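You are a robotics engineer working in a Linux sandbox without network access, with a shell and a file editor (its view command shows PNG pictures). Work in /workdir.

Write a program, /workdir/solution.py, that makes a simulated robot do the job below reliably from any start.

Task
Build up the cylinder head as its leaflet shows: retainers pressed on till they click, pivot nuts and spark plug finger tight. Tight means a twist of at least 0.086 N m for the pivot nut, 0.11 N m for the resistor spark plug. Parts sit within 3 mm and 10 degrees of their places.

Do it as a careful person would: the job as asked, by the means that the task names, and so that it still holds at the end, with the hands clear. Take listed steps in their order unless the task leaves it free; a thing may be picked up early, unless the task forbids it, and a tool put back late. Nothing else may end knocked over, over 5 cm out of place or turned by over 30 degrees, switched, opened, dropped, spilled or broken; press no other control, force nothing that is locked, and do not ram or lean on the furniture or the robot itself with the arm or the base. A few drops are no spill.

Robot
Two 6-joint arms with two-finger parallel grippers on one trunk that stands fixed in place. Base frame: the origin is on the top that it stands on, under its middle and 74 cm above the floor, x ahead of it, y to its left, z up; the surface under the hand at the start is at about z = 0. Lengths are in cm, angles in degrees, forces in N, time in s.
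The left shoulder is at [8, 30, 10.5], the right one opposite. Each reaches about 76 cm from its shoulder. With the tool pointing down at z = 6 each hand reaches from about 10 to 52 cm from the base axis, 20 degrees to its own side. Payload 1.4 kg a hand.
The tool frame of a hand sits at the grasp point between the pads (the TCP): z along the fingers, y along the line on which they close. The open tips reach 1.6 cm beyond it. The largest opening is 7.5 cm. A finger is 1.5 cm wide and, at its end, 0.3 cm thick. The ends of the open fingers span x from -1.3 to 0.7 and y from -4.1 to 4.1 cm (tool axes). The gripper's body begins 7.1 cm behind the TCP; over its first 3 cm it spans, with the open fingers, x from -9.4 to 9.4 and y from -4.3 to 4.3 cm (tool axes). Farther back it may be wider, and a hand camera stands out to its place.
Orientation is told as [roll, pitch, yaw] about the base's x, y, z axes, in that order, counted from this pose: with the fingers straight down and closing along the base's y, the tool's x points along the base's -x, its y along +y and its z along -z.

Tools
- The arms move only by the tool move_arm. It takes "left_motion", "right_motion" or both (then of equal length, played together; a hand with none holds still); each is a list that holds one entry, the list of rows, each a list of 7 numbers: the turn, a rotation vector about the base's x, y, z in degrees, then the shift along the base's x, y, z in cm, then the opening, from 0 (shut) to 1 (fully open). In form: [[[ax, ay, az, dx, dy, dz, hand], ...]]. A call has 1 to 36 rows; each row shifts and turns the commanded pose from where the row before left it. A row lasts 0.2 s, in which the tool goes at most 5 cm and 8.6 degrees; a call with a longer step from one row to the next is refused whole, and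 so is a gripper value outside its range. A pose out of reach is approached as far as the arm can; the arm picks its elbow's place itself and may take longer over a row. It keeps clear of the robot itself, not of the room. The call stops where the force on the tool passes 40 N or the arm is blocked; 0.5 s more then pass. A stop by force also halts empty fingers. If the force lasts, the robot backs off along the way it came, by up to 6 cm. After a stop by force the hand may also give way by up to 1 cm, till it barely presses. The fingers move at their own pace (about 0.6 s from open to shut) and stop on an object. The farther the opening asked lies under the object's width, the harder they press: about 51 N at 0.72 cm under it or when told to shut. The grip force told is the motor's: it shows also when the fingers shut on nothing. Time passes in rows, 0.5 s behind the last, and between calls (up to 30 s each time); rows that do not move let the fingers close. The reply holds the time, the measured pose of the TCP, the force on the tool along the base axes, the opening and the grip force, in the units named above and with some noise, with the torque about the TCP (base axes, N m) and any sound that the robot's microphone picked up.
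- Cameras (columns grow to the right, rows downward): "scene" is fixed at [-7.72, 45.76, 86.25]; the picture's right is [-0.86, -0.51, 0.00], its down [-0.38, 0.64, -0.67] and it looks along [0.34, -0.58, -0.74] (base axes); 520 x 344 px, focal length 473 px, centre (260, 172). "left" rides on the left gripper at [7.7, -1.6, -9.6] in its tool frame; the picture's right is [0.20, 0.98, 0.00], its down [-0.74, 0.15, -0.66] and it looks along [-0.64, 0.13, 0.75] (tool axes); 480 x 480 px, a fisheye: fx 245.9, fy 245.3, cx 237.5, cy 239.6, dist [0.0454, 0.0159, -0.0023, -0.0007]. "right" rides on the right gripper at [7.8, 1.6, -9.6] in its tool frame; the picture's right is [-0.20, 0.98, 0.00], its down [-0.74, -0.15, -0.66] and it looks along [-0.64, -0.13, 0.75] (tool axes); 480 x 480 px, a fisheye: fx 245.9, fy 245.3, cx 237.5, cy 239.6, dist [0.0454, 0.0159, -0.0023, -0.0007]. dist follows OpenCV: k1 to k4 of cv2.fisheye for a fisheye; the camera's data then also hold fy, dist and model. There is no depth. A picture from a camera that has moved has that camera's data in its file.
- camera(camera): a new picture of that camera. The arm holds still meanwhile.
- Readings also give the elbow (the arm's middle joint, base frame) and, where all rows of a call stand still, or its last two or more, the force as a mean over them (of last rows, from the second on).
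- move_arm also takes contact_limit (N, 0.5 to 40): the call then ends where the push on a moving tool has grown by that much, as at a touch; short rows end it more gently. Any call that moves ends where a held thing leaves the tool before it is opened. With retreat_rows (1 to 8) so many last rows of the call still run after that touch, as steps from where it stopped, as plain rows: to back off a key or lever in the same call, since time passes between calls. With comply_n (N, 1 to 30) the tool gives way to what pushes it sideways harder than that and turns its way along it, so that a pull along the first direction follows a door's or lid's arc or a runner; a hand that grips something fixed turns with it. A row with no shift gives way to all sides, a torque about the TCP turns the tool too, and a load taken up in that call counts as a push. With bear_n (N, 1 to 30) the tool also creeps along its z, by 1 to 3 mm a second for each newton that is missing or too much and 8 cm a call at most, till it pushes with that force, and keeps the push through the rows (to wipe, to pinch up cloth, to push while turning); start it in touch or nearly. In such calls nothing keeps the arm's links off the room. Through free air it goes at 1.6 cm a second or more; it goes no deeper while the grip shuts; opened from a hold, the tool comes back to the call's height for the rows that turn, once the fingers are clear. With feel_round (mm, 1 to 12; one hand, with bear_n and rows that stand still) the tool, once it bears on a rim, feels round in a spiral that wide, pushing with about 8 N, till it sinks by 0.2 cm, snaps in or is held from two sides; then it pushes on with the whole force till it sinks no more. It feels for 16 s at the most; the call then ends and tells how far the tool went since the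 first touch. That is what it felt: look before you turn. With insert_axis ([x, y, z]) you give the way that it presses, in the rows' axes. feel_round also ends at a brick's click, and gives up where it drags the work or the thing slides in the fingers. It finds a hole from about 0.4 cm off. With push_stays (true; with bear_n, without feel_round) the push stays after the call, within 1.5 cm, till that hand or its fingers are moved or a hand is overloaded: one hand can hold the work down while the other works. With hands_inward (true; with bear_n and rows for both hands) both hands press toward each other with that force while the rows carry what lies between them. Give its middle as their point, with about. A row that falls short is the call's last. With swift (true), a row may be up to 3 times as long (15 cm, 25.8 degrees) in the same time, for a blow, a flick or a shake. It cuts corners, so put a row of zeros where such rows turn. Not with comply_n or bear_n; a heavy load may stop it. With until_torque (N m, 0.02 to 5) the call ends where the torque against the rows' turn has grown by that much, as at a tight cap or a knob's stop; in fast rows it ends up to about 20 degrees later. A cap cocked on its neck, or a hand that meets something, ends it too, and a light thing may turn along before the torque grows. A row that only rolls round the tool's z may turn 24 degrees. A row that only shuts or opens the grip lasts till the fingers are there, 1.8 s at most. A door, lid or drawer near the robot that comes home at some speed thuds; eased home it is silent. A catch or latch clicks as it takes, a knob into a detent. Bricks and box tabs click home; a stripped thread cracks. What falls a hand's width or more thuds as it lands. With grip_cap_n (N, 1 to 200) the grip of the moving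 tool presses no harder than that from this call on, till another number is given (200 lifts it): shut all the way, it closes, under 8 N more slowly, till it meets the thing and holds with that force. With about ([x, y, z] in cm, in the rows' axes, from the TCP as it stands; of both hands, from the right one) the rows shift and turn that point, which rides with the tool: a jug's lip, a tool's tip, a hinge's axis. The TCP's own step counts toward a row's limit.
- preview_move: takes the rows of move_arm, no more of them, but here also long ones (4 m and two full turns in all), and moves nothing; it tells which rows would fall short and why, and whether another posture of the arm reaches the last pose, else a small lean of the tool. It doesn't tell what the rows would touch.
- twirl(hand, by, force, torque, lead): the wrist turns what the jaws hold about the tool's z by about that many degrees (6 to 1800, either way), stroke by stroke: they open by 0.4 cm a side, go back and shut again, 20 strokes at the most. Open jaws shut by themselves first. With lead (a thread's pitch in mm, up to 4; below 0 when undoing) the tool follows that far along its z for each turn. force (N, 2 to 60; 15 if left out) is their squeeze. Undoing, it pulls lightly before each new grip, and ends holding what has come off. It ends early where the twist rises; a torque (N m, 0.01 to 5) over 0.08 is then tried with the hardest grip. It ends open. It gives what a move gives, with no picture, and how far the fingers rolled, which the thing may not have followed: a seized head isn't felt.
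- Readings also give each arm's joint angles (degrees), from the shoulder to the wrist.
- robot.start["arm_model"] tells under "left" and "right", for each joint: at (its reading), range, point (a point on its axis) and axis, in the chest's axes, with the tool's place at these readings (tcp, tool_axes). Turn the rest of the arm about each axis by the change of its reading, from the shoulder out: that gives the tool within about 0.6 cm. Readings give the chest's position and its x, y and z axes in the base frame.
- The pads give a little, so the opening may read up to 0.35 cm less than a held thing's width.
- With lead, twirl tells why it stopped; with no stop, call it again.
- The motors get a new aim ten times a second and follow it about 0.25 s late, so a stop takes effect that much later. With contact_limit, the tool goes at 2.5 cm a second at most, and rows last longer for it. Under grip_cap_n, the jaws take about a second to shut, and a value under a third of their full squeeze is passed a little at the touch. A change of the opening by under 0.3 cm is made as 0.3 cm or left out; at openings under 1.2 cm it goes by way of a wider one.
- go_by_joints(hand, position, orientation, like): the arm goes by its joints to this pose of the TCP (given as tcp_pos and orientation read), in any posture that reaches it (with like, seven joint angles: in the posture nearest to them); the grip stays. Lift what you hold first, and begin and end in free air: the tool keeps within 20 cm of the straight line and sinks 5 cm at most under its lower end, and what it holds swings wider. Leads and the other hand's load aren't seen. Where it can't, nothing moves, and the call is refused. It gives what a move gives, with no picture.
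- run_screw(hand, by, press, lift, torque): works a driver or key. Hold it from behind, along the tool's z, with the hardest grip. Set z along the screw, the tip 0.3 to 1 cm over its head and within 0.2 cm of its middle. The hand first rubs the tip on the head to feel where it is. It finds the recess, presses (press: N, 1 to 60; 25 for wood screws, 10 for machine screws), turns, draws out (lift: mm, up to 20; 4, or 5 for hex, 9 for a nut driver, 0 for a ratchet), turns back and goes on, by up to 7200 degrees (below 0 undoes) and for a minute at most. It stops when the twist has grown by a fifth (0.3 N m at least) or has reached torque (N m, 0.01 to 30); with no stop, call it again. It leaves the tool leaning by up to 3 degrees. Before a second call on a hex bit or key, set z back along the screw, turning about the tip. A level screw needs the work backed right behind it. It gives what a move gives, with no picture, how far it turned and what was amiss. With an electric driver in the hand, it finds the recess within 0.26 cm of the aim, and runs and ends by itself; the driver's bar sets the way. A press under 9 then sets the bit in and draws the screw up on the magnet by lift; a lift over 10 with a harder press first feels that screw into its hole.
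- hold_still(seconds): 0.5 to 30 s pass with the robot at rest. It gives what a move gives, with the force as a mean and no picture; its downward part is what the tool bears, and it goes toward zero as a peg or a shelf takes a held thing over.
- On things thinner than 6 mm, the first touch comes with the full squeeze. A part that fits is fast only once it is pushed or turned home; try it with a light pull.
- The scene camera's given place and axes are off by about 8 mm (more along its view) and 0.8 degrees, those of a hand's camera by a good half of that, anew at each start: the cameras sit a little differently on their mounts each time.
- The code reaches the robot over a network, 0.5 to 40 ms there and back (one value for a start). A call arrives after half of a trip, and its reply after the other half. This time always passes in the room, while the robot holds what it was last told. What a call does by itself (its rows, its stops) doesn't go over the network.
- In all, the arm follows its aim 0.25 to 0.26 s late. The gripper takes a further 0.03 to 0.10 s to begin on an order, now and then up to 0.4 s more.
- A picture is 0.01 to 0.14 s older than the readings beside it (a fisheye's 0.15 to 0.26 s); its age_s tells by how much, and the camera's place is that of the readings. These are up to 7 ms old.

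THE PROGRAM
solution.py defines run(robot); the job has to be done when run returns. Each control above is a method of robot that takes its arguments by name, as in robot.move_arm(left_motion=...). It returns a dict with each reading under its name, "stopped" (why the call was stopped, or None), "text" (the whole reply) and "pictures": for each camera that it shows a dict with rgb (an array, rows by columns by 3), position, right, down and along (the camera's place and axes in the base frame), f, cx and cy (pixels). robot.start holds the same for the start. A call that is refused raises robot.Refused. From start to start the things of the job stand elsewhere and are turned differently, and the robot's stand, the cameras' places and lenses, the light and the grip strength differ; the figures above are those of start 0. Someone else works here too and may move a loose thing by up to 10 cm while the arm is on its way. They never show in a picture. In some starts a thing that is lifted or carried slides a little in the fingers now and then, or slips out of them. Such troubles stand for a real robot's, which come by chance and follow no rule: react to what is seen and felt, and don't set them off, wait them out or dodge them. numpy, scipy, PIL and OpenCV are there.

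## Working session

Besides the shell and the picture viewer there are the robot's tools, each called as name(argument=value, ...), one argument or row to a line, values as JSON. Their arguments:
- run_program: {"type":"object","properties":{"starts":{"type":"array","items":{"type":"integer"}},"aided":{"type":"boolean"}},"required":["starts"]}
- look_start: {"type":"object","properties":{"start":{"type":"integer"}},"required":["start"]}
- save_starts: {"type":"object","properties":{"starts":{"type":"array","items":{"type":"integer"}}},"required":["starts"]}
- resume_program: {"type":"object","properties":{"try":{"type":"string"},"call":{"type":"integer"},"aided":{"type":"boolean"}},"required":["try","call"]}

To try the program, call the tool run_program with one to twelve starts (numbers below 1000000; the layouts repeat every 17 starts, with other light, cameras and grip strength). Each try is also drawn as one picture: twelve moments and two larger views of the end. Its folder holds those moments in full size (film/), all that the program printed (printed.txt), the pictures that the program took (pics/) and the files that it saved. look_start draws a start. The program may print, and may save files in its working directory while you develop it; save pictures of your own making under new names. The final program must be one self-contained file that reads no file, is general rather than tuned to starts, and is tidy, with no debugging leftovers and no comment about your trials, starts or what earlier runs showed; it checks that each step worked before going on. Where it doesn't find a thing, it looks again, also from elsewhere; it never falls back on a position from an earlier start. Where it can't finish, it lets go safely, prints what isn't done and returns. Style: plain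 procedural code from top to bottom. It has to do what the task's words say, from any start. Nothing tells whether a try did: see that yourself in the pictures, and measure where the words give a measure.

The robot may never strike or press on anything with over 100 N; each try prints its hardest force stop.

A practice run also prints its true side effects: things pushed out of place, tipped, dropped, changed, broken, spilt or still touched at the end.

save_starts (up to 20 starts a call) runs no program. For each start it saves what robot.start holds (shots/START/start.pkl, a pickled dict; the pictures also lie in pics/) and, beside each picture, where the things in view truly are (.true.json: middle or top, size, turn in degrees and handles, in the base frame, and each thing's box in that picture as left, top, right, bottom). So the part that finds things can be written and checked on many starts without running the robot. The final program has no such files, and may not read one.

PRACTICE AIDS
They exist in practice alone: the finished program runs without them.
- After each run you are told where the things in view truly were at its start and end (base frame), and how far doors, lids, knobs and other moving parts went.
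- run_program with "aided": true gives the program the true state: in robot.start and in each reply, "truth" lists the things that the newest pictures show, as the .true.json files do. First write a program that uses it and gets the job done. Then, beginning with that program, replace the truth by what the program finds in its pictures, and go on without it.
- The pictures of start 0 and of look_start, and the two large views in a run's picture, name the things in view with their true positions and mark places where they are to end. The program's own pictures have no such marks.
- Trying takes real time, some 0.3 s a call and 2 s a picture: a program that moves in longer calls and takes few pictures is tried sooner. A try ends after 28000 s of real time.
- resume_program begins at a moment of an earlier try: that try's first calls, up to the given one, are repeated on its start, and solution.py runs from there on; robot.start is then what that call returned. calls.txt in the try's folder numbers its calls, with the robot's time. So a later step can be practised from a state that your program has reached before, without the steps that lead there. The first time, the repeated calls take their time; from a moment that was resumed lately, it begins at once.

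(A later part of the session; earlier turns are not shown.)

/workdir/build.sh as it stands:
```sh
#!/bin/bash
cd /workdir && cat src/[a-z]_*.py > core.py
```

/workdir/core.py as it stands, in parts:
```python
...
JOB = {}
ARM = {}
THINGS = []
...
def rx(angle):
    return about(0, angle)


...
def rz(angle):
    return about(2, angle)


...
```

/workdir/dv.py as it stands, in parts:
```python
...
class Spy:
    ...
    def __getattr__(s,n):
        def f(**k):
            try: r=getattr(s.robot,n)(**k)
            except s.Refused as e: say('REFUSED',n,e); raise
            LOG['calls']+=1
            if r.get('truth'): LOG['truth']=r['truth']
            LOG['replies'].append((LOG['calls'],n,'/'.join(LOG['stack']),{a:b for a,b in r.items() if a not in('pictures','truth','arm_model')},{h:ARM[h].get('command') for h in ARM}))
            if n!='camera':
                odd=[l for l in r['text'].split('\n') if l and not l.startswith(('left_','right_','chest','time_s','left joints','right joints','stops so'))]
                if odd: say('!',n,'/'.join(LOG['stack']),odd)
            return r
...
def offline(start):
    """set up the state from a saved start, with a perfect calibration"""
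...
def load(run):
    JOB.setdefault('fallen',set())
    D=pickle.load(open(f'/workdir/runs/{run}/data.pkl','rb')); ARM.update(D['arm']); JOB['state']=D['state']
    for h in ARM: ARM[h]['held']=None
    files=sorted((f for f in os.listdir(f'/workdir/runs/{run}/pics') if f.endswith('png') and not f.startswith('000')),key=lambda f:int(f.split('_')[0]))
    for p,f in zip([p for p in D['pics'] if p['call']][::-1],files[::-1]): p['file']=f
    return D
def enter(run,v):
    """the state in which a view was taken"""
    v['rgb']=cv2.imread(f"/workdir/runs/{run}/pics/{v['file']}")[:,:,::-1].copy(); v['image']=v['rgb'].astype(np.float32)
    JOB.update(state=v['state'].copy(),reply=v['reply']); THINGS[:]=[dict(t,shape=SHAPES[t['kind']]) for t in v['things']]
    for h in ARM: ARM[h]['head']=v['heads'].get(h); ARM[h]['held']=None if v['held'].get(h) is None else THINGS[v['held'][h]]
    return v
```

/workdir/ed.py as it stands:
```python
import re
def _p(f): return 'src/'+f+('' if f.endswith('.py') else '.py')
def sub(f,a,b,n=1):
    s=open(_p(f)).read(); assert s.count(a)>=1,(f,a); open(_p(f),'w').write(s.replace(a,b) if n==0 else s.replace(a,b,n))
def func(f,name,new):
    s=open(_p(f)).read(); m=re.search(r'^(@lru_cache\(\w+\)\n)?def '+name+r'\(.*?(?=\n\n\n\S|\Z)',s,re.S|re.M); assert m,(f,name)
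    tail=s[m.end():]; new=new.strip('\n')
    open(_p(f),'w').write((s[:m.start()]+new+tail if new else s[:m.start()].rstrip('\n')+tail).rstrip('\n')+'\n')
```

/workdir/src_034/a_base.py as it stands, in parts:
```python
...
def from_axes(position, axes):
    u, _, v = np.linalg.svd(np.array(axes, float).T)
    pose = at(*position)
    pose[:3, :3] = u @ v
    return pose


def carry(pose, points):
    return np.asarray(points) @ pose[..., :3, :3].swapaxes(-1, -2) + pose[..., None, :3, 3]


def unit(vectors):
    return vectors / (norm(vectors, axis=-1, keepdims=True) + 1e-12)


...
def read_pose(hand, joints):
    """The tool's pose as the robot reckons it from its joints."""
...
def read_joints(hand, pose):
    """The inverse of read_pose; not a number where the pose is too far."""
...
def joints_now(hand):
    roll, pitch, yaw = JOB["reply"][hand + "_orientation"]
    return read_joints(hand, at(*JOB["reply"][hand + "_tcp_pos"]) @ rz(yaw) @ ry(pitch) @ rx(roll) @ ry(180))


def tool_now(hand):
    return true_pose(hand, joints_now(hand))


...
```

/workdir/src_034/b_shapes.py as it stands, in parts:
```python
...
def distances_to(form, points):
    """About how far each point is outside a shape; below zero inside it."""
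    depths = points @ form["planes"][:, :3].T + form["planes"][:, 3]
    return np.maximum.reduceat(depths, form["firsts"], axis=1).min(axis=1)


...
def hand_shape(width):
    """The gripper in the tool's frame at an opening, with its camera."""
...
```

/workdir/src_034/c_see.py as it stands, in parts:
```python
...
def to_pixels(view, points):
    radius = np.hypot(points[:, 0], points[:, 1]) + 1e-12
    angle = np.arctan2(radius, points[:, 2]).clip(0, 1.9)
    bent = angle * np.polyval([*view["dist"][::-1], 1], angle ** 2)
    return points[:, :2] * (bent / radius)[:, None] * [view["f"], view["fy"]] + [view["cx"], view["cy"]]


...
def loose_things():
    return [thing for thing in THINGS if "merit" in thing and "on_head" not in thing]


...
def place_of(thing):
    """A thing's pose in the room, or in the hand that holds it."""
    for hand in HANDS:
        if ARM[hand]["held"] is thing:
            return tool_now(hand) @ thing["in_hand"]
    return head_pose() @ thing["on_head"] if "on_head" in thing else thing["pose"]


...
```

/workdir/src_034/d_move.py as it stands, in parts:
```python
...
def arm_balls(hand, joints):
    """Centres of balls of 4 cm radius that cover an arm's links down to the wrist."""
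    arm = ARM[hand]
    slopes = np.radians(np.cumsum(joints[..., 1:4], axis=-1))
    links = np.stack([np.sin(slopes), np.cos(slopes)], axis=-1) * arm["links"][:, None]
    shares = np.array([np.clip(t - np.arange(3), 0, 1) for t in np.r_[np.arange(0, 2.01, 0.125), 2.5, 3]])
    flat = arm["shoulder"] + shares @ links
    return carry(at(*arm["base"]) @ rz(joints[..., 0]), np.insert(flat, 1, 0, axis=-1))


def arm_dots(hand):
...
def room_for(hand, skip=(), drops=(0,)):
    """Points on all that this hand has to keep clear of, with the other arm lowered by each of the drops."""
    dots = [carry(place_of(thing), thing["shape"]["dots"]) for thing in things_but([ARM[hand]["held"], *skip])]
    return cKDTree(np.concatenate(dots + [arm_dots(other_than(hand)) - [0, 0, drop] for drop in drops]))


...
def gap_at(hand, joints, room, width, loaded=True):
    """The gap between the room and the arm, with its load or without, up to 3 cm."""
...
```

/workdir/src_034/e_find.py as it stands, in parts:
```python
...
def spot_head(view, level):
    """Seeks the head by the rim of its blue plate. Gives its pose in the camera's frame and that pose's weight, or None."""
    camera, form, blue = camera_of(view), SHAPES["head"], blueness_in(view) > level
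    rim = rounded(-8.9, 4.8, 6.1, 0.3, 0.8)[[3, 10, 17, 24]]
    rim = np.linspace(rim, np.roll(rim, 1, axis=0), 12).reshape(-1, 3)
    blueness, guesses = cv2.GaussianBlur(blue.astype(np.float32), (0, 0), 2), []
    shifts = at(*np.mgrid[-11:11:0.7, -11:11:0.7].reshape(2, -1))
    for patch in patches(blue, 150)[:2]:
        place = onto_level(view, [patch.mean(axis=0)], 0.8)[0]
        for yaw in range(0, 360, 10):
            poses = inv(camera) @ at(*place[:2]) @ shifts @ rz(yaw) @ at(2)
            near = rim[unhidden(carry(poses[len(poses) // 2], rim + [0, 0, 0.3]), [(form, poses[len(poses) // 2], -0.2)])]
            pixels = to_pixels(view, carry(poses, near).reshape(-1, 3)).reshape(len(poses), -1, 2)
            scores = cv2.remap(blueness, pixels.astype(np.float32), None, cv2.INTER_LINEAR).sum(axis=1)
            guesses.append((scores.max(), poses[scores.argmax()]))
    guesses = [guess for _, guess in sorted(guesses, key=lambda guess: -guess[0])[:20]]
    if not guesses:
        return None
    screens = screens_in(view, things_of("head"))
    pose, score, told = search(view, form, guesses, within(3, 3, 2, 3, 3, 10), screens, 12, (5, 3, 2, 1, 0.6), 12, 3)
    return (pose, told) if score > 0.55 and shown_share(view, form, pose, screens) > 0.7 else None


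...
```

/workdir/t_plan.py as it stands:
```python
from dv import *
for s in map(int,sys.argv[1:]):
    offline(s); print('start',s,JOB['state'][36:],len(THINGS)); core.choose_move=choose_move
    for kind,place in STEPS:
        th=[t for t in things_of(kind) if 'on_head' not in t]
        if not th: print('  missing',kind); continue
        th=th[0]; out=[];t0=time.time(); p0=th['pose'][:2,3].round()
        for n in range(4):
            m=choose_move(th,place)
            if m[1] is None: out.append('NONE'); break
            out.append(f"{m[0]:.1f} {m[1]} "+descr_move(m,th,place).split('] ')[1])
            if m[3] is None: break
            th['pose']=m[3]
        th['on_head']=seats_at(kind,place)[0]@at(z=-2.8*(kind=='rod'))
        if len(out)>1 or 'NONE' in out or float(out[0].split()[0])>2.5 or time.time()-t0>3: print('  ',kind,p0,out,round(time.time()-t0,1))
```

```bash
cd /workdir && awk '/^\[104[5-9]\]|^\[10[5-8][0-9]\]/' runs/034_start30/log.txt | cut -c1-330 | grep -v locate; cat show.py | head -30; grep -c "leant\|hardest press" runs/03[024]_*/log.txt | grep -v ":0"
```

```text
[1045]  screw left nut 15 10 120 -> True  
[1046]   see_seated left nut False -> 0.72 T[27.0, 8.1, 14.0] y-22.0 t0 z[12.8, 15.1] 
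[1046]  seated left nut False True -> True  
[1046] tighten nut -> True  
[1046] choose_move plug (-7.20,0) -> (7.89,right,{},None) at [ 16.43 -15.26   0.97] lean 35 skew 0.0 w 2.17 
[1048]   ! move_arm pick/travel ['the right forearm leant on something, up to 7 N']
[1049]   see_on_table right plug 25 -> True 0.72 [ 16.18 -15.25   0.97] 
[1050]   ! move_arm pick/reach_for ['the right forearm leant on something, up to 15 N']
[1051]   see_on_table right plug 8 -> True 0.70 [ 16.17 -15.19   0.97] 
[1052]    ! move_arm pick/reach_for/settle ['the right forearm leant on something, up to 10 N']
[1053]    ! move_arm pick/reach_for/settle ['the right forearm leant on something, up to 11 N']
[1054]    ! move_arm pick/reach_for/settle ['the right forearm leant on something, up to 13 N']
[1055]    ! move_arm pick/reach_for/settle ['the right forearm leant on something, up to 14 N']
[1056]    ! move_arm pick/reach_for/feel_table ['the right forearm leant on something, up to 33 N', 'hardest press of base, trunk or arm so far: 33 N']
[1056]   feel_table right plug -> False 1.86 
[1057]   ! move_arm pick/rise ['the right forearm leant on something, up to 33 N', 'hardest press of base, trunk or arm so far: 33 N']
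[1057] pick right plug {} -> False F [0.0, 1.2, -0.9] w 3.33 T[16.9, -15.4, 0.9] y175.0 t91 z[-0.1, 2.0] 
[1057] choose_move plug (-7.20,0) -> (9.39,right,{},None) at [ 16.17 -15.19   0.97] lean 35 skew 0.0 w 2.17 
[1058]   ! move_arm pick/travel ['hardest press of base, trunk or arm so far: 33 N']
[1059]   see_on_table right plug 25 -> True 0.70 [ 16.29 -15.28   0.97] 
[1060]   ! move_arm pick/reach_for ['the right forearm leant on something, up to 13 N', 'hardest press of base, trunk or arm so far: 33 N']
[1061]   see_on_table right plug 8 -> True 0.70 [ 16.29 -15.31   0.97] 
[1062]    ! move_arm pick/reach_for/settle ['the right forearm leant on something, up to 12 N', 'hardest press of base, trunk or arm so far: 33 N']
[1063]    ! move_arm pick/reach_for/settle ['the right forearm leant on something, up to 16 N', 'hardest press of base, trunk or arm so far: 33 N']
[1064]    ! move_arm pick/reach_for/feel_table ['the right forearm leant on something, up to 33 N', 'hardest press of base, trunk or arm so far: 33 N']
[1064]   feel_table right plug -> False 2.08 
[1065]   ! move_arm pick/rise ['the right forearm leant on something, up to 32 N', 'hardest press of base, trunk or arm so far: 33 N']
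[1065] pick right plug {} -> False F [-1.5, 0.1, -2.0] w 3.33 T[16.9, -15.4, 0.9] y175.0 t91 z[-0.1, 2.0] 
[1065] choose_move plug (-7.20,0) -> (10.01,left,{},None) at [ 16.29 -15.31   0.97] lean 35 skew 0.0 w 2.17 
[1066]    ! move_arm pick/park/travel ['the right forearm leant on something, up to 38 N', 'hardest press of base, trunk or arm so far: 38 N', 'stopped in row 8 (right hand): the arm was blocked (forearm on something outside); the commanded pose is now the measured one']
[1066]   travel right [ 21.42 -48.4   24.  ] -> False NO WAY 
[1067]    ! move_arm pick/park/travel ['hardest press of base, trunk or arm so far: 38 N']
[1068]   ! move_arm pick/travel ['hardest press of base, trunk or arm so far: 38 N']
[1069]   ! move_arm pick/travel ['hardest press of base, trunk or arm so far: 38 N']
[1070]   see_on_table left plug 25 -> True 0.69 [ 16.09 -15.17   0.97] 
[1071]   ! move_arm pick/reach_for ['hardest press of base, trunk or arm so far: 38 N']
[1072]   see_on_table left plug 8 -> True 0.65 [ 16.11 -15.15   0.97] 
[1073]    ! move_arm pick/reach_for/settle ['hardest press of base, trunk or arm so far: 38 N']
[1074]    ! move_arm pick/reach_for/settle ['hardest press of base, trunk or arm so far: 38 N']
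[1075]    ! move_arm pick/reach_for/feel_table ['hardest press of base, trunk or arm so far: 38 N']
[1076]    ! move_arm pick/reach_for/feel_table ['hardest press of base, trunk or arm so far: 38 N']
[1076]   feel_table left plug -> True 0.67 
[1077]   see_on_table left plug 5 -> True 0.67 [ 16.17 -15.14   1.07] 
[1078]    ! move_arm pick/reach_for/settle ['hardest press of base, trunk or arm so far: 38 N']
[1079]    ! move_arm pick/reach_for/settle ['hardest press of base, trunk or arm so far: 38 N']
[1080]   ! move_arm pick/reach_for ['hardest press of base, trunk or arm so far: 38 N']
[1081]  ! move_arm pick ['hardest press of base, trunk or arm so far: 38 N']
[1082]   ! move_arm pick/rise ['hardest press of base, trunk or arm so far: 38 N']
[1082] pick left plug {} -> True F [0.1, 1.1, -1.9] w 2.07 T[16.7, -15.1, 3.8] y174.0 t91 z[2.8, 4.8] 
[1083]    ! move_arm insert/park/travel ['hardest press of base, trunk or arm so far: 38 N']
[1084]   ! move_arm insert/travel ['hardest press of base, trunk or arm so far: 38 N']
[1085]   ! move_arm insert/travel ['hardest press of base, trunk or arm so far: 38 N']
[1087]    ! move_arm insert/watch/travel ['hardest press of base, trunk or arm so far: 38 N']
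[1088]  watch right plug left (-3,0,1.09,2.17) -> True  
"""show.py RUN calls cols [crop radius] -> v/a.png ; calls: python expr of call numbers, or a:b"""
from dv import *
run=sys.argv[1]; D=load(run); P=D['pics']; a=sys.argv[2]; cols=int(sys.argv[3]); R=int(sys.argv[4]) if len(sys.argv)>4 else 0
P=[p for p in P if int(a.split(':')[0])<=p['call']<=int(a.split(':')[1])] if ':' in a else [p for p in P if p['call'] in list(eval(a+','))]
I=[]; S=400 if cols>3 else 480
for v in P:
    enter(run,v); im=v['rgb'][:,:,::-1]; k=4 if R else 2; im=cv2.resize(im,None,fx=k,fy=k,interpolation=cv2.INTER_CUBIC); c=np.array([240,300.])
    for kind,pose,score in v['fits']:
        if kind=='hand' or kind=='coil' and score<max(f[2] for f in v['fits'] if f[0]=='coil'): continue
        kind=kind.replace('coil','spring')
        e=edge_points(v,SHAPES[kind],pose,[],2.5 if R else 3)
        if not os.environ.get('BARE'):
            for p in e['pixels']: cv2.circle(im,tuple(((p+.5)*k-.5).round().astype(int).tolist()),1,(0,255,0) if kind=='head' else (0,0,255),-1)
        if len(e['pixels']): c=e['pixels'].mean(0)
    if R:
        c=c.clip(R,480-R).astype(int); im=im[(c[1]-R)*k:(c[1]+R)*k,(c[0]-R)*k:(c[0]+R)*k]
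    im=cv2.resize(im,(S,S),interpolation=cv2.INTER_AREA)
    cv2.putText(im,f"{v['call']} {v['hand'][0]} {v['tag']} "+' '.join(f'{s:.2f}' for _,_,s in v['fits'][-3:]),(3,S-6),0,.45,(0,255,255),1); I.append(im)
I+=[0*I[0]]*(-len(I)%cols)
cv2.imwrite('/workdir/v/a.png',np.vstack([np.hstack(I[k:k+cols]) for k in range(0,len(I),cols)]))
runs/034_start30/log.txt:183
```

```bash
cd /workdir && sed -i "s/'right joints','stops so'/'right joints','stops so','hardest press'/" dv.py && cat > t_lean.py <<'E'
from dv import *
D=load('034_start30')
for v in D['pics']:
    if v['call'] in (1049,1051,1061):
        enter('034_start30',v); h='right'; j=joints_now(h); print(v['call'],j,tool_now(h)[:3,3], 'other',joints_now('left'))
        b=arm_balls(h,j); print(b[[0,4,8,10,12,14,16,17,18]].T)
        print([(t['kind'],distances_to(t['shape'],carry(inv(place_of(t)),b)).min().round(1)) for t in THINGS if t['kind'] in('mast','stand','head','leaflet','shoulder')])
print(ARM['right']['links'],ARM['right']['shoulder'],ARM['right']['base'],ARM['right']['tip'][:3,3],ARM['right']['limits'])
E
python t_lean.py; rm -f v/a.png; python show.py 034_start30 1049,1051 2
```

```text
1049 [ 64.67  19.88  98.62  94.17  -9.6  -14.44] [ 16.57 -16.38   5.78] other [ 45.77 -11.89  74.25  88.21   0.43  -3.07]
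[[  6.85   8.77  10.69  13.06  15.43  17.8   20.17  19.31  18.46]
 [-28.2  -24.14 -20.09 -15.08 -10.07  -5.06  -0.05  -1.85  -3.66]
 [ 10.5   22.92  35.33  32.32  29.31  26.3   23.29  20.18  17.06]]
[('mast', np.float64(13.1)), ('shoulder', np.float64(21.8)), ('shoulder', np.float64(-3.1)), ('head', np.float64(7.9)), ('leaflet', np.float64(27.3)), ('stand', np.float64(14.4))]
1051 [ 65.61  19.89  99.67  91.88  -9.86 -15.03] [ 16.53 -16.11   5.04] other [ 45.75 -11.86  74.29  88.35   0.43  -3.1 ]
[[  6.82   8.67  10.53  12.79  15.06  17.32  19.59  18.79  17.99]
 [-28.19 -24.1  -20.01 -15.01 -10.01  -5.02  -0.02  -1.78  -3.54]
 [ 10.5   22.91  35.33  32.22  29.11  25.99  22.88  19.73  16.57]]
[('mast', np.float64(12.7)), ('shoulder', np.float64(21.8)), ('shoulder', np.float64(-3.1)), ('head', np.float64(7.4)), ('leaflet', np.float64(27.5)), ('stand', np.float64(14.0))]
1061 [ 66.47  19.99  99.29  91.05  -9.76 -14.22] [ 16.38 -15.53   4.8 ] other [ 45.82 -11.94  74.38  88.35   0.45  -3.12]
[[  6.79   8.59  10.39  12.59  14.78  16.98  19.17  18.43  17.68]
 [-28.18 -24.04 -19.9  -14.86  -9.81  -4.77   0.27  -1.44  -3.15]
 [ 10.5   22.91  35.31  32.23  29.14  26.06  22.98  19.78  16.59]]
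[('mast', np.float64(12.3)), ('shoulder', np.float64(21.4)), ('shoulder', np.float64(-3.1)), ('head', np.float64(7.5)), ('leaflet', np.float64(27.8)), ('stand', np.float64(14.0))]
[26.4  25.23  7.4 ] [ 2.  10.5] [  5.99 -30.01] [ 4.4  -0.   16.63] [[-148.    173.  ]
 [ -88.02  117.98]
 [ -11.76  161.24]
 [ -74.24  101.76]
 [ -88.     88.  ]
 [-118.    118.  ]]
```

View /workdir/v/a.png

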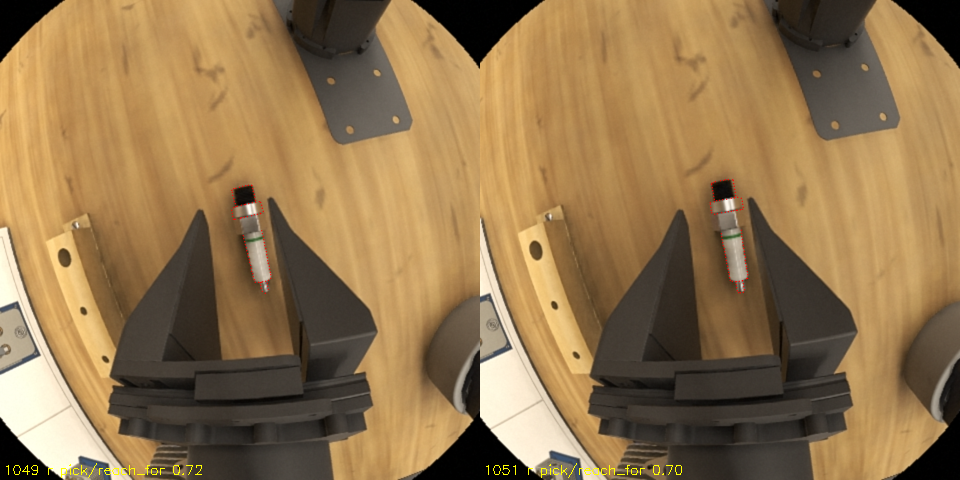

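```bash
cd /workdir && cat > t_probe3.py <<'E'
from dv import *
offline(0)
d=JOB['robot'].start['pictures']['scene']
im=cv2.resize(np.ascontiguousarray(d['rgb'][:,:,::-1]),None,fx=6,fy=6,interpolation=cv2.INTER_CUBIC)
C=inv(from_axes(d['position'],[d['right'],d['down'],d['along']]))
def px(p): q=carry(C,p); return ((q[:,:2]/q[:,2:]*d['f']+[d['cx'],d['cy']])*6).astype(int)
h='right'; j=joints_now(h); T=read_pose(h,j); W=T@inv(ARM[h]['tip'])@rz(-j[5])@rx(j[4])
for p in px(arm_balls(h,j)): cv2.circle(im,tuple(p.tolist()),5,(0,0,255),-1)
for k in range(-8,9,2): cv2.circle(im,tuple(px(carry(W,[[k,0,0]]))[0].tolist()),4,(0,255,0) if k>0 else (255,255,0),-1)
for p in px(carry(T,np.r_[hand_shape(7.5)['dots'][::3]])): cv2.circle(im,tuple(p.tolist()),1,(255,0,255),-1)
cv2.imwrite('v/a.png',im[0:800,1100:2000])
out,A=pickle.load(open('runs/033_start0/probe.pkl','rb')); ARM.update(A)
free,hit=pickle.load(open('probe2.pkl','rb'))
def frame(h,p): j=read_joints(h,p); return p@inv(ARM[h]['tip'])@rz(-j[5])@rx(j[4])
F=np.array([frame(h,p) for h,p in free])
xs=np.arange(-12,12.1,1.5)
print('   x',' '.join(f'{x:4.0f}' for x in xs))
for z in np.arange(-14,8.1,2): print(f'{z:4.0f}',' '.join(f"{norm(carry(F,[[x,0,z]])[:,0,:2],axis=1).min():4.1f}" for x in xs))
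E
rm -f v/a.png; python t_probe3.py
```

```text
   x  -12  -10   -9   -8   -6   -4   -3   -2    0    2    3    4    6    8    9   10   12
 -14  0.5  0.1  0.2  0.7  0.6  1.3  2.8  3.8  5.0  6.2  6.3  6.4  6.1  6.1  6.1  6.0  6.2
 -12  0.6  0.0  0.2  0.7  0.6  1.4  2.8  4.2  5.4  6.2  6.4  6.1  6.1  6.2  6.0  6.0  6.2
 -10  0.5  0.1  0.2  0.7  0.6  1.5  2.9  4.4  5.8  6.3  6.1  6.1  6.3  6.1  6.0  6.0  6.3
  -8  0.3  0.1  0.3  0.8  0.5  1.6  3.0  4.5  6.0  6.1  6.1  6.3  6.2  6.1  6.0  6.0  6.2
  -6  0.3  0.1  0.3  0.8  0.5  1.6  3.1  4.6  6.1  6.1  6.3  6.3  6.2  6.1  6.0  6.0  6.3
  -4  0.1  0.1  0.3  0.7  0.6  1.7  3.2  4.7  6.1  6.2  6.4  6.2  6.2  6.1  6.0  6.0  6.3
  -2  0.1  0.1  0.2  0.8  0.6  1.8  3.3  4.7  6.2  6.3  6.2  6.2  6.3  6.1  6.0  6.0  6.4
   0  0.1  0.1  0.3  0.4  0.6  1.9  3.3  4.8  6.0  6.4  6.2  6.2  6.2  6.1  6.0  6.1  6.5
   2  0.2  0.1  0.3  0.3  0.7  2.0  3.3  4.4  5.3  6.2  6.2  6.3  6.2  6.1  6.0  6.1  6.5
   4  0.2  0.1  0.1  0.9  0.4  1.7  2.8  3.8  4.7  5.4  6.2  6.3  6.1  6.1  5.9  6.1  6.6
   6  0.5  0.1  0.3  0.1  0.4  1.0  2.1  3.1  4.0  4.8  5.5  6.3  6.1  6.1  5.9  6.1  6.7
   8  0.2  0.1  0.2  0.5  0.2  0.3  1.2  1.9  2.8  3.8  4.9  5.7  6.1  6.1  5.9  6.2  6.4
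```

View /workdir/v/a.png

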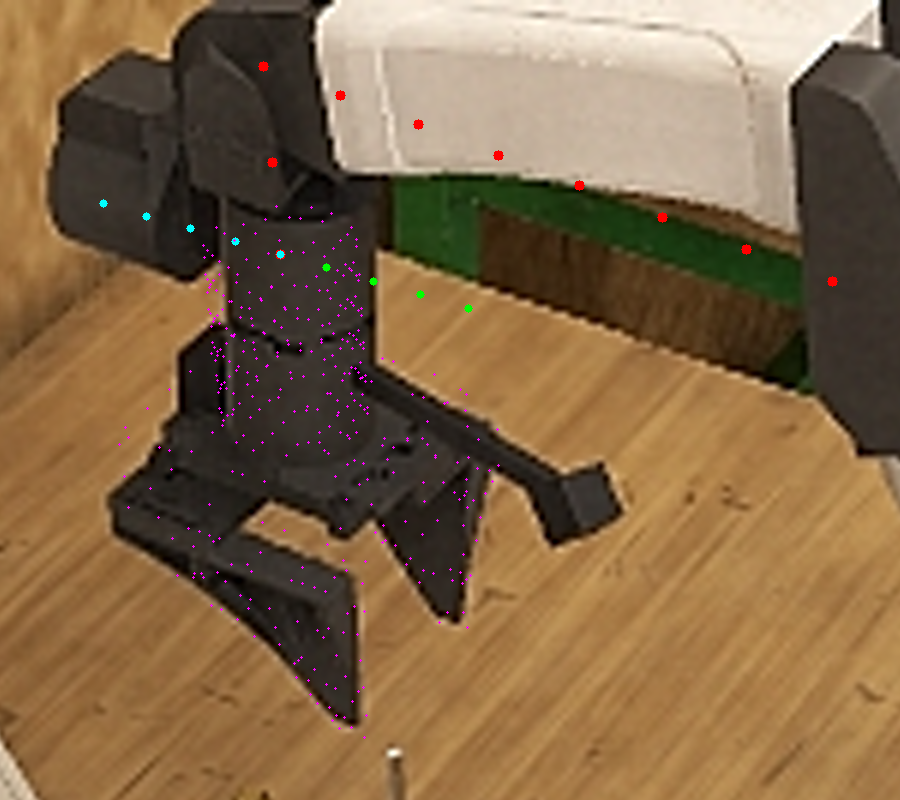

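```bash
cd /workdir && cat > t_probe4.py <<'E'
from dv import *
offline(0)
out,A=pickle.load(open('runs/033_start0/probe.pkl','rb')); ARM.update(A)
free,hit=pickle.load(open('probe2.pkl','rb'))
def frame(h,p): j=read_joints(h,p); return p@inv(ARM[h]['tip'])@rz(-j[5])@rx(j[4])
for name,S in (('free',free),('hit',hit)):
    B=np.array([carry(frame(h,p),[[-7,0,-1]])[0] for h,p in S]); d=norm(B[:,:2],axis=1)
    print(name); print(np.histogram2d(B[:,2],d,[np.arange(10,45,4),np.arange(0,12.1,1.5)])[0].astype(int))
D=load('034_start30')
for c,n,st,r,cmd in D['replies']:
    if "robot's body" in r['text'] and c in (634,636,642,658,662,665,1091,1113,1171):
        JOB['reply']=r; h='left'; p=read_pose(h,joints_now(h)); B=carry(frame(h,p),[[-7,0,-1]])[0]; b=arm_balls(h,joints_now(h)); k=norm(b[:,:2],axis=1).argmin()
        print(c,'block',B.round(1),'ball',k,b[k].round(1),'tool',p[:3,3].round(1),'cam',carry(p,[[7.8,0,-9.65]])[0].round(1),joints_now(h).round())
E
python t_probe4.py
```

```text
free
[[  0   0   0   0   3   7   5   7]
 [  0   0   1   5  13  15   9  20]
 [  0   2  11  11  32  33  62 107]
 [  1  12  26  29  42  50  67  99]
 [  5  13  30  43  63  94 119 134]
 [  2  19  26  53 106 114 121 128]
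 [  0   1  22  23  32  36  48  60]
 [  2   5  11  18  41  49  62  67]]
hit
[[ 0  0  0  0  0  0  0  1]
 [ 0  0  1  0  2  0  0  1]
 [ 0  0  2  1  2  4  8 11]
 [ 1  2  2  0  2  5  6 10]
 [ 1  2  1  2  4  7  6  0]
 [ 0  1  1  3  4  2  0  1]
 [ 0  1  1  1  0  0  1  0]
 [ 0  0  0  0  0  0  0  0]]
634 block [ 19.9 -22.2  25.7] ball 10 [12.8  4.4 29.6] tool [ 12.2 -22.4   7.8] cam [ 23.7 -18.1   9.7] [-75.  44.  46.  72. -41.  87.]
636 block [ 19.8 -22.2  25.3] ball 10 [12.8  4.3 29.6] tool [ 12.  -22.2   7.5] cam [ 23.5 -18.    9.5] [-75.  44.  47.  72. -41.  87.]
642 block [ 19.  -23.7  22.7] ball 10 [12.5  2.9 27.9] tool [ 12.3 -21.6   4. ] cam [ 22.6 -15.4   7. ] [-76.  48.  45.  72. -35.  70.]
658 block [ 19.3 -21.7  26.4] ball 11 [13.1  2.3 30.1] tool [ 10.6 -21.8   8.2] cam [ 20.6 -14.6   8.9] [-76.  41.  52.  64. -43.  61.]
662 block [ 19.5 -21.7  25.2] ball 11 [13.2  2.2 29.6] tool [ 10.8 -22.    7.1] cam [ 21.  -14.9   7.8] [-75.  41.  54.  61. -43.  63.]
665 block [ 20.7 -20.4  25.9] ball 11 [13.8  3.4 30.3] tool [ 12.4 -21.5   7.6] cam [ 22.2 -13.9   8.2] [-74.  38.  58.  58. -42.  62.]
1091 block [ 0.8  3.6 22. ] ball 18 [ 2.1 10.2 19.7] tool [17.5  5.5 13.6] cam [14.6  7.7 25.5] [-101.  -15.  126.   58.   54.   95.]
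1113 block [ 0.8  3.7 21.8] ball 18 [ 2.1 10.2 19.4] tool [17.4  5.5 13.2] cam [14.7  7.6 25.1] [-101.  -15.  127.   57.   53.   96.]
1171 block [ 0.4  3.8 22.7] ball 18 [ 1.8 10.3 20.4] tool [17.   5.4 14.1] cam [14.5  7.8 26. ] [-102.  -16.  125.   60.   53.   94.]
```

```bash
cd /workdir && cat > p.py <<'E'
from ed import *
sub('d_move','''    """Centres of balls of 4 cm radius that cover an arm's links down to the wrist."""''','''    """Centres of balls of 4 cm radius that cover an arm's links down to the wrist, and the motor that stands out there."""''')
sub('d_move','''    flat = arm["shoulder"] + shares @ links
''','''    flat = arm["shoulder"] + shares @ links
    motor = flat[..., -1:, :] + unit(links[..., 2:, :]) @ [[-1.2, 7], [-7, -1.2]]
    flat = np.concatenate([flat, motor], axis=-2)
''')
sub('e_find','''            pixels = to_pixels(view, carry(poses, near).reshape(-1, 3)).reshape(len(poses), -1, 2)
            scores = cv2.remap(blueness, pixels.astype(np.float32), None, cv2.INTER_LINEAR).sum(axis=1)
            guesses.append((scores.max(), poses[scores.argmax()]))
''','''            if len(near):
                pixels = to_pixels(view, carry(poses, near).reshape(-1, 3)).reshape(len(poses), -1, 2)
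                scores = cv2.remap(blueness, pixels.astype(np.float32), None, cv2.INTER_LINEAR).sum(axis=1)
                guesses.append((scores.max(), poses[scores.argmax()]))
''')
E
python p.py; ./build.sh; cat > t1.py <<'E'
from dv import *
offline(0); h='right'; j=np.array([20,20,90,80,10,30.]); p=read_pose(h,j)
print(arm_balls(h,j)[-1],carry(p@inv(ARM[h]['tip'])@rz(-j[5])@rx(j[4]),[[-7,0,-1.2]]))
D=load('034_start30')
for v in D['pics']:
    if v['call'] in (1049,1051,1061,641,660,663):
        enter('034_start30',v); h=v['hand']; print(v['call'],h,gap_at(h,joints_now(h),room_for(h,loose_things(),drops=()),3.3),gap_at(h,joints_now(h),room_for(h,loose_things()),3.3))
E
python t1.py; export OMP_NUM_THREADS=1; (python t_plan.py 0 1 2 3 4 5 6 7 8 > p1.txt &  python t_plan.py 9 10 11 12 13 14 15 16 > p2.txt; wait); cat p1.txt p2.txt | grep -v choose_move | grep "^start\|NONE\|'1[5-9]\.\|'2[0-9]\.\|Error" | sed 's/ skew [0-9.]* w [0-9.]*//g' | cut -c1-150 | grep -B1 -v "^start" | grep -v "^--"
```

```text
[ 44.1  -16.12  19.36] [[ 44.1  -16.12  19.36]]
641 left 0.6095102976452882 0.49872683264191586
663 left 1.2540915411845148 0.7447232707619538
1049 right -1.881627284325838 -1.881627284325838
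1051 right -1.8696863264862094 -1.8696863264862094
1061 right -1.7496248409844863 -1.7496248409844863
start 0 [32. -4.  0.] 18
   guide [ 19. -20.] ['15.0 right lean 0', '10.1 right lean 15'] 1.9
start 3 [27. -9.  0.] 18
   guide [  5. -12.] ['15.7 left lean 10', '9.9 right lean 15'] 1.0
   nut [ 15. -28.] ['18.5 right lean 31', '6.8 right lean 45'] 2.3
start 4 [37. -4.  0.] 18
   guide [49.  3.] ['15.6 left lean 5', '10.3 right lean 20'] 0.8
start 8 [37. -4.  0.] 18
   rocker [47. -4.] ['18.0 right lean 20', '5.2 right lean 25'] 1.4
start 9 [37. -4.  0.] 18
   guide [10. -3.] ['15.6 right lean 15', '10.3 right lean 20'] 2.0
start 15 [37. 16.  0.] 18
   guide [46.  3.] ['15.1 right lean 20', '9.7 left lean 15'] 0.7
```

```bash
cd /workdir && awk '/step 0/,/step 1/' runs/034_start45/log.txt | sed -E 's/ +/ /g; s/locate (left|right) (True|False) -> //; s/F \[[^]]*\] //' | cut -c1-170 | tail -48
```

```text
[63] see_on_table left guide 15 -> True 0.75 [34.15 29.91 0.81] 
[63] set_down left [33.1 30.52 0. ] -> True 
[63] empty_hand left -> None 
[63] choose_move guide (0,0) -> (10.19,left,{},None) at [34.15 29.91 0.81] lean 20 skew 0.0 w 6.62 
[65] see_on_table left guide 25 -> True 0.77 [34.35 29.86 0.81] 
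[67] see_on_table left guide 8 -> True 0.73 [34.22 29.69 0.8 ] 
[69] feel_table left guide -> True 1.48 
[70] see_on_table left guide 5 -> True 0.70 [34.24 29.73 0.9 ] 
[74] pick left guide {} -> True w 6.56 T[35.0, 29.3, 4.0] y-121.0 t1 z[3.1, 4.9] 
[78] watch right guide left (-3,0,3.53,7.05) -> True 
[80] [-0.09 0.09 15.42] tilt [ 1.37 -0.29] s 0.73 0.20 ih [0.01 0.02 0.09 0.98] w 6.56 T[33.0, 1.0, 16.3] y-90.0 t1 z[15.4, 17.3] 
[84] [ 0.13 0.04 14.38] tilt [-0.52 -1.12] s 0.73 0.19 ih [-0.07 0.03 0.18 0.14] w 6.56 T[33.0, 1.0, 15.4] y-89.0 t1 z[14.5, 16.3] 
[89] [-0.03 0.02 14.38] tilt [0.4 0.15] s 0.74 0.22 ih [-0.04 0.03 0.14 0.63] w 6.56 T[32.9, 1.0, 15.3] y-90.0 t1 z[14.5, 16.2] 
[92] [-0.07 -0.02 13.16] tilt [ 0.05 -0.01] s 0.73 0.15 ih [-0.03 0.02 0.12 0.39] w 6.56 T[32.9, 1.0, 14.1] y-90.0 t0 z[13.3, 15.0] 
[95] [-0.11 0.05 12.34] tilt [-0.86 0.4 ] s 0.71 0.18 ih [-0.05 0.03 0.14 -0.02] w 6.56 T[32.8, 1.1, 13.3] y-90.0 t0 z[12.5, 14.2] 
[98] [-0.13 -0.05 12.34] tilt [-0.95 0.18] s 0.71 0.14 ih [-0.04 0.02 0.13 -0.19] w 6.56 T[32.8, 0.9, 13.3] y-90.0 t0 z[12.5, 14.2] 
[101] [-0.03 -0.22 12.39] tilt [-0.7 0.72] s 0.71 0.19 ih [-0.03 0.03 0.13 0.26] w 6.56 T[32.9, 0.8, 13.4] y-90.0 t1 z[12.5, 14.3] 
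[101] pass_gates left [0. 0. 8.45] True -> False (3s)
[104] [-0.27 -0.01 15.48] tilt [0.63 1.83] s 0.74 0.20 ih [0.02 0.02 0.08 1.36] w 6.56 T[32.8, 1.0, 16.4] y-90.0 t1 z[15.5, 17.3] 
[108] [ 0.17 -0.06 14.28] tilt [-0.92 -1.13] s 0.73 0.17 ih [-0.07 0.03 0.18 0.25] w 6.56 T[33.1, 0.9, 15.3] y-89.0 t1 z[14.4, 16.2] 
[114] [-0.1 0.07 14.45] tilt [0.85 0.48] s 0.73 0.24 ih [-0.02 0.03 0.12 0.94] w 6.56 T[32.9, 1.1, 15.4] y-89.0 t1 z[14.5, 16.2] 
[120] [-0.01 0.06 14.52] tilt [-0.21 -0.38] s 0.74 0.21 ih [-0.04 0.03 0.14 0.58] w 6.56 T[33.0, 1.0, 15.5] y-89.0 t1 z[14.6, 16.4] 
[123] [-0.08 -0.08 13.13] tilt [-0.11 -0.3 ] s 0.73 0.21 ih [-0.03 0.03 0.12 0.83] w 6.56 T[32.9, 0.9, 14.1] y-89.0 t1 z[13.2, 15.0] 
[126] [-0.02 -0.11 12.33] tilt [-1.81 0.28] s 0.70 0.17 ih [-0.05 0.02 0.14 -0.08] w 6.56 T[32.9, 0.9, 13.4] y-89.0 t1 z[12.5, 14.2] 
[129] [-0.01 -0.22 12.37] tilt [-1.5 0.29] s 0.72 0.23 ih [-0.02 0.03 0.11 0.4 ] w 6.56 T[32.9, 0.8, 13.4] y-90.0 t1 z[12.5, 14.2] 
[132] [ 0.12 -0.21 12.4 ] tilt [-1.6 0.81] s 0.70 0.20 ih [0.02 0.04 0.07 0.33] w 6.56 T[33.1, 0.8, 13.4] y-90.0 t1 z[12.5, 14.3] 
[132] pass_gates left [0. 0. 8.45] True -> False (3s)
[135] [-0.04 -0.07 15.52] tilt [0.41 1.02] s 0.73 0.22 ih [-0.03 0.03 0.1 2.12] w 6.56 T[33.0, 0.9, 16.4] y-90.0 t1 z[15.6, 17.3] 
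[140] [ 0.11 0.11 14.24] tilt [-1.51 -0.83] s 0.73 0.12 ih [-0.06 0.03 0.17 0.37] w 6.56 T[33.0, 1.1, 15.3] y-89.0 t1 z[14.4, 16.2] 
[144] [-0.04 -0.04 14.51] tilt [0.25 0.53] s 0.74 0.23 ih [-0.05 0.03 0.15 0.7 ] w 6.56 T[32.9, 0.9, 15.5] y-90.0 t1 z[14.6, 16.3] 
[147] [-0.11 -0.05 12.95] tilt [0.07 0.4 ] s 0.73 0.18 ih [-0.02 0.02 0.1 0.54] w 6.56 T[32.9, 0.9, 13.9] y-89.0 t1 z[13.1, 14.8] 
[150] [-0.01 -0.1 12.37] tilt [-1.29 1.02] s 0.72 0.17 ih [-0.06 0.03 0.15 0.09] w 6.56 T[32.9, 0.9, 13.4] y-90.0 t1 z[12.5, 14.3] 
[153] [-0.11 -0.18 12.38] tilt [-1.1 0.97] s 0.71 0.18 ih [-0.01 0.02 0.09 0.15] w 6.56 T[32.9, 0.8, 13.4] y-90.0 t1 z[12.5, 14.3] 
[156] [-0.09 -0.2 12.41] tilt [-0.91 1.26] s 0.70 0.17 ih [-0.03 0.02 0.12 0.46] w 6.56 T[32.8, 0.8, 13.4] y-90.0 t1 z[12.5, 14.3] 
[156] pass_gates left [0. 0. 8.45] True -> False (3s)
[157] insert left [0. 0. 8.45] -> False (16s)
[162] watch right guide left (-3,0,3.53,7.05) -> True 
[164] [ 0.02 0.02 15.59] tilt [ 0.37 -0.21] s 0.74 0.23 ih [-0.01 0.02 0.1 0.93] w 6.56 T[33.0, 1.0, 16.5] y-90.0 t1 z[15.7, 17.4] 
[168] [ 0.07 0.08 14.5 ] tilt [-0.34 -0.67] s 0.73 0.20 ih [-0.04 0.02 0.15 0.46] w 6.56 T[33.0, 1.0, 15.4] y-89.0 t1 z[14.5, 16.3] 
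[172] [-0.05 -0. 14.3 ] tilt [0.93 0.4 ] s 0.74 0.20 ih [-0.02 0.03 0.12 1.03] w 6.56 T[32.9, 1.0, 15.3] y-90.0 t1 z[14.4, 16.1] 
[175] [-0.04 -0.05 13.16] tilt [0.63 0.19] s 0.72 0.19 ih [-0.02 0.02 0.11 0.87] w 6.56 T[33.0, 0.9, 14.1] y-90.0 t1 z[13.2, 15.0] 
[178] [ 0.04 0.01 11.86] tilt [-0.62 0.4 ] s 0.70 0.13 ih [-0.02 0.02 0.09 0.35] w 6.56 T[33.0, 1.0, 12.8] y-90.0 t0 z[12.0, 13.7] 
[181] [0.03 0. 8.43] tilt [0.55 0.4 ] s 0.63 0.07 ih [0.01 0.05 0.05 1.01] w 6.56 T[33.0, 1.0, 9.3] y-90.0 t0 z[8.5, 10.2] 
[181] pass_gates left [0. 0. 8.45] True -> True (2s)
[185] see_seated left guide True -> 0.78 T[33.0, 1.0, 9.3] y-90.0 t0 z[8.5, 10.2] 
[185] seated left guide True True -> True 
[185] insert left [0. 0. 8.45] -> True (6s)
=== step 1 spring (-2.5, -2.1) call 185 t 324.9 cpu 51
```

```bash
cd /workdir && cat > lg.sh <<'E'
#!/bin/bash
# lg.sh RUN from to
awk -v a=$2 -v b=$3 '{n=substr($1,2)+0} /^\[/ && n>=a && n<=b' runs/$1/log.txt | sed -E 's/ +/ /g; s/locate (left|right) (True|False) -> //; s/F \[[^]]*\] //; s/; the commanded pose is now the measured one//' | cut -c1-${4:-150}
E
chmod +x lg.sh; ./lg.sh 034_start44 305 428 | grep -v "see_on_table\|feel_t" | awk 'NR<=34'; echo; ./lg.sh 034_start36 540 575
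```

```text
[308] [-2.4 -2.05 12.75] tilt [ 1.51 -0.32] s 0.76 0.18 ih [-0.05 -0.04 0.09 2.11] w 1.98 T[34.6, 4.0, 13.3] y-40.0 t2 z[12.8, 13.8] 
[315] [-2.59 -1.93 12.78] tilt [-1.97 0.41] s 0.76 0.20 ih [ 0.05 0.01 0.03 -0.03] w 1.96 T[34.5, 4.1, 13.3] y-40.0 t2 z[12.8, 13.8] 
[320] [-1.4 -2.35 12. ] tilt [-1.44 0.41] s 0.77 0.22 ih [-0.79 0.04 1.16 -1.57] w 1.96 T[34.6, 3.9, 13.4] y-39.0 t2 z[12.9, 13.9] 
[327] [-3.53 -1.92 13.71] tilt [ 0.63 -0.27] s 0.78 0.11 ih [ 0.05 -0.01 0.02 -0.74] w 1.96 T[33.5, 4.1, 14.2] y-39.0 t3 z[13.7, 14.7] 
[334] [-2.54 -2.13 12.78] tilt [ 1.97 -0.82] s 0.76 0.21 ih [-0.05 -0.03 0.11 1.3 ] w 1.96 T[34.4, 3.9, 13.3] y-39.0 t2 z[12.8, 13.8] 
[337] [-1.46 -2.42 11.41] tilt [-9.5 2.88] s 0.78 0.22 ih [-0.66 0.05 1.09 -9.89] w 1.96 T[34.5, 3.8, 12.8] y-39.0 t1 z[12.3, 13.3] 
[337] pass_gates left [-2.5 -2.1 11.2] True -> False 
[338] insert left [-2.5 -2.1 11.2] -> False (4s)
[344] set_down left [34. 30. 0.] -> True 
[344] empty_hand left -> None 
[344] choose_move retainer (-2.50,-2.10) -> (5.30,left,{},None) at [32.31 15.76 0.45] lean 25 skew 0.0 w 2.2 (2s)
[344] choose_move retainer (-2.50,-2.10) -> (5.23,left,{},None) at [32.92 29.69 0.45] lean 20 skew 0.0 w 2.2 (5s)
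[359] pick left retainer {} -> True w 2.07 T[33.6, 29.5, 3.9] y-22.0 t0 z[3.5, 4.4] 
[363] watch right retainer left (-3,0,1.33,2.65) -> True 
[365] [-2.65 -2.42 13.73] tilt [ 0.44 -0.26] s 0.78 0.25 ih [0.05 0.01 0.05 0.4 ] w 2.07 T[34.4, 3.5, 14.2] y-8.0 t0 z[13.8, 14.7] 
[369] [-2.54 -2.23 12.73] tilt [ 1.61 -0.39] s 0.77 0.17 ih [ 0.04 -0.06 0.03 1.95] w 2.07 T[34.5, 3.8, 13.2] y-8.0 t0 z[12.8, 13.7] 
[376] [-2.41 -1.9 12.85] tilt [-2.91 1.32] s 0.77 0.20 ih [ 0.06 0.02 0.07 -1.29] w 2.07 T[34.6, 4.1, 13.4] y-8.0 t2 z[12.9, 13.9] 
[381] [-2.53 -2.13 12.89] tilt [ 2.52 -1.25] s 0.78 0.20 ih [ 0.01 -0.06 0.07 1.13] w 2.07 T[34.5, 3.9, 13.4] y-8.0 t2 z[12.9, 13.9] 
[383] [-2.53 -2.08 12.89] tilt [ 1.73 -0.85] s 0.78 0.17 ih [ 0.03 -0.01 0.06 0.26] w 2.07 T[34.5, 3.9, 13.4] y-8.0 t2 z[12.9, 13.9] 
[385] [-2.53 -2.13 12.88] tilt [ 2.32 -1.16] s 0.78 0.22 ih [ 0.01 -0.06 0.07 0.92] w 2.07 T[34.5, 3.9, 13.4] y-8.0 t2 z[12.9, 13.9] 
[388] [-2.48 -2.22 12.27] tilt [ 3.29 -0.7 ] s 0.77 0.17 ih [-0.03 -0.05 0.07 2.78] w 2.07 T[34.5, 3.8, 12.8] y-8.0 t1 z[12.3, 13.2] 
[391] [-2.57 -2.1 11.43] tilt [ 2.06 -1.3 ] s 0.76 0.07 ih [0.03 0.02 0. 0.9 ] w 2.07 T[34.5, 3.9, 11.9] y-8.0 t1 z[11.4, 12.4] 
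[394] [-1.43 -2.41 10.43] tilt [ 1.95 -0.98] s 0.77 0.07 ih [-0.83 0.02 1.13 0.83] w 2.07 T[34.5, 3.9, 11.7] y-8.0 t1 z[11.2, 12.2] 
[394] pass_gates left [-2.5 -2.1 11.2] True -> False 
[397] [-2.4 -2.31 14.68] tilt [ 1.66 -0.59] s 0.76 0.17 ih [ 0.03 -0.02 0.06 0.6 ] w 2.07 T[34.7, 3.7, 15.2] y-8.0 t1 z[14.7, 15.7] 
[403] [-2.53 -2.04 12.7 ] tilt [-0.06 -0.25] s 0.77 0.17 ih [ 0.08 -0.01 0.02 0.49] w 2.07 T[34.6, 3.9, 13.2] y-7.0 t1 z[12.7, 13.7] 
[406] [-1.37 -2.39 10.85] tilt [-0.17 -0.01] s 0.75 0.13 ih [-0.8 0.01 1.15 0.35] w 2.07 T[34.5, 3.9, 12.1] y-7.0 t1 z[11.6, 12.5] 
[406] pass_gates left [-2.5 -2.1 11.2] True -> False 
[409] [-2.4 -2.31 14.65] tilt [0.23 0.42] s 0.78 0.17 ih [0.04 0. 0.04 0.85] w 2.07 T[34.7, 3.7, 15.2] y-7.0 t1 z[14.7, 15.6] 
[414] [-2.48 -1.97 12.88] tilt [-0.9 0.06] s 0.77 0.19 ih [ 0.1 -0.01 -0. -0.07] w 2.07 T[34.6, 4.0, 13.4] y-7.0 t1 z[12.9, 13.8] 
[421] [-2.48 -2.12 12.85] tilt [ 1.16 -0.53] s 0.77 0.16 ih [ 0.06 -0.02 0.02 1.28] w 2.07 T[34.6, 3.9, 13.3] y-7.0 t0 z[12.9, 13.8] 
[424] [-2.47 -2.21 12.26] tilt [ 2.09 -0.34] s 0.75 0.15 ih [-0.02 -0.07 0.06 2.95] w 2.07 T[34.5, 3.9, 12.8] y-7.0 t0 z[12.3, 13.2] 
[427] [-1.46 -2.34 10.52] tilt [ 0.81 -0.7 ] s 0.76 0.04 ih [-0.79 0.02 1.12 0.75] w 2.07 T[34.5, 3.9, 11.8] y-7.0 t1 z[11.3, 12.2] 
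[427] pass_gates left [-2.5 -2.1 11.2] True -> False 

[544] [-0.27 2.3 14.26] tilt [0.19 0.89] s 0.72 0.14 ih [ 0.3 -0.02 -0.11 1.99] w 1.85 T[36.7, 8.3, 15.2] y-90.0 t1 z[14.3, 16.2] 
[549] [-0.01 2.05 14.28] tilt [ 0.28 -0.35] s 0.74 0.11 ih [ 0.29 -0.02 -0.1 2.01] w 1.85 T[37.0, 8.0, 15.3] y-90.0 t1 z[14.3, 16.2] 
[552] [ 0.06 2.07 13.57] tilt [-0.31 -1.05] s 0.75 0.19 ih [ 0.26 -0.03 -0.05 1.9 ] w 1.85 T[37.0, 8.1, 14.6] y-90.0 t2 z[13.6, 15.5] 
[555] [ 0.93 1.63 14.05] tilt [-1.19 -1.25] s 0.75 0.10 ih [ 0.25 -0.02 -0.08 2.16] w 1.85 T[37.8, 7.6, 15.0] y-90.0 t3 z[14.0, 16.0] 
[555] pass_gates right [ 0. 2.1 12.1] True -> False 
[558] [ 0.9 1.51 15.45] tilt [-1.56 -1.4 ] s 0.74 0.20 ih [ 0.21 -0.04 -0.01 1.83] w 1.85 T[37.8, 7.5, 16.4] y-90.0 t3 z[15.4, 17.5] 
[565] [-0.26 2.4 14.36] tilt [0.03 0.57] s 0.73 0.09 ih [ 0.28 -0.01 -0.11 1.82] w 1.85 T[36.7, 8.4, 15.3] y-90.0 t2 z[14.4, 16.3] 
[569] [-0.01 2.07 14.24] tilt [ 0.34 -0.19] s 0.75 0.14 ih [ 0.27 -0.02 -0.11 1.78] w 1.85 T[36.9, 8.1, 15.2] y-90.0 t1 z[14.3, 16.1] 
[572] [ 0.11 2.11 13.54] tilt [-0.21 -1.1 ] s 0.74 0.18 ih [ 0.23 -0.03 -0.01 1.7 ] w 1.85 T[37.0, 8.1, 14.6] y-90.0 t2 z[13.6, 15.5] 
[575] [ 1. 1.72 14.01] tilt [-1.48 -1.36] s 0.75 0.09 ih [ 0.21 -0.04 -0.03 1.69] w 1.85 T[37.9, 7.7, 15.0] y-90.0 t3 z[14.0, 16.0] 
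[575] pass_gates right [ 0. 2.1 12.1] True -> False 
```

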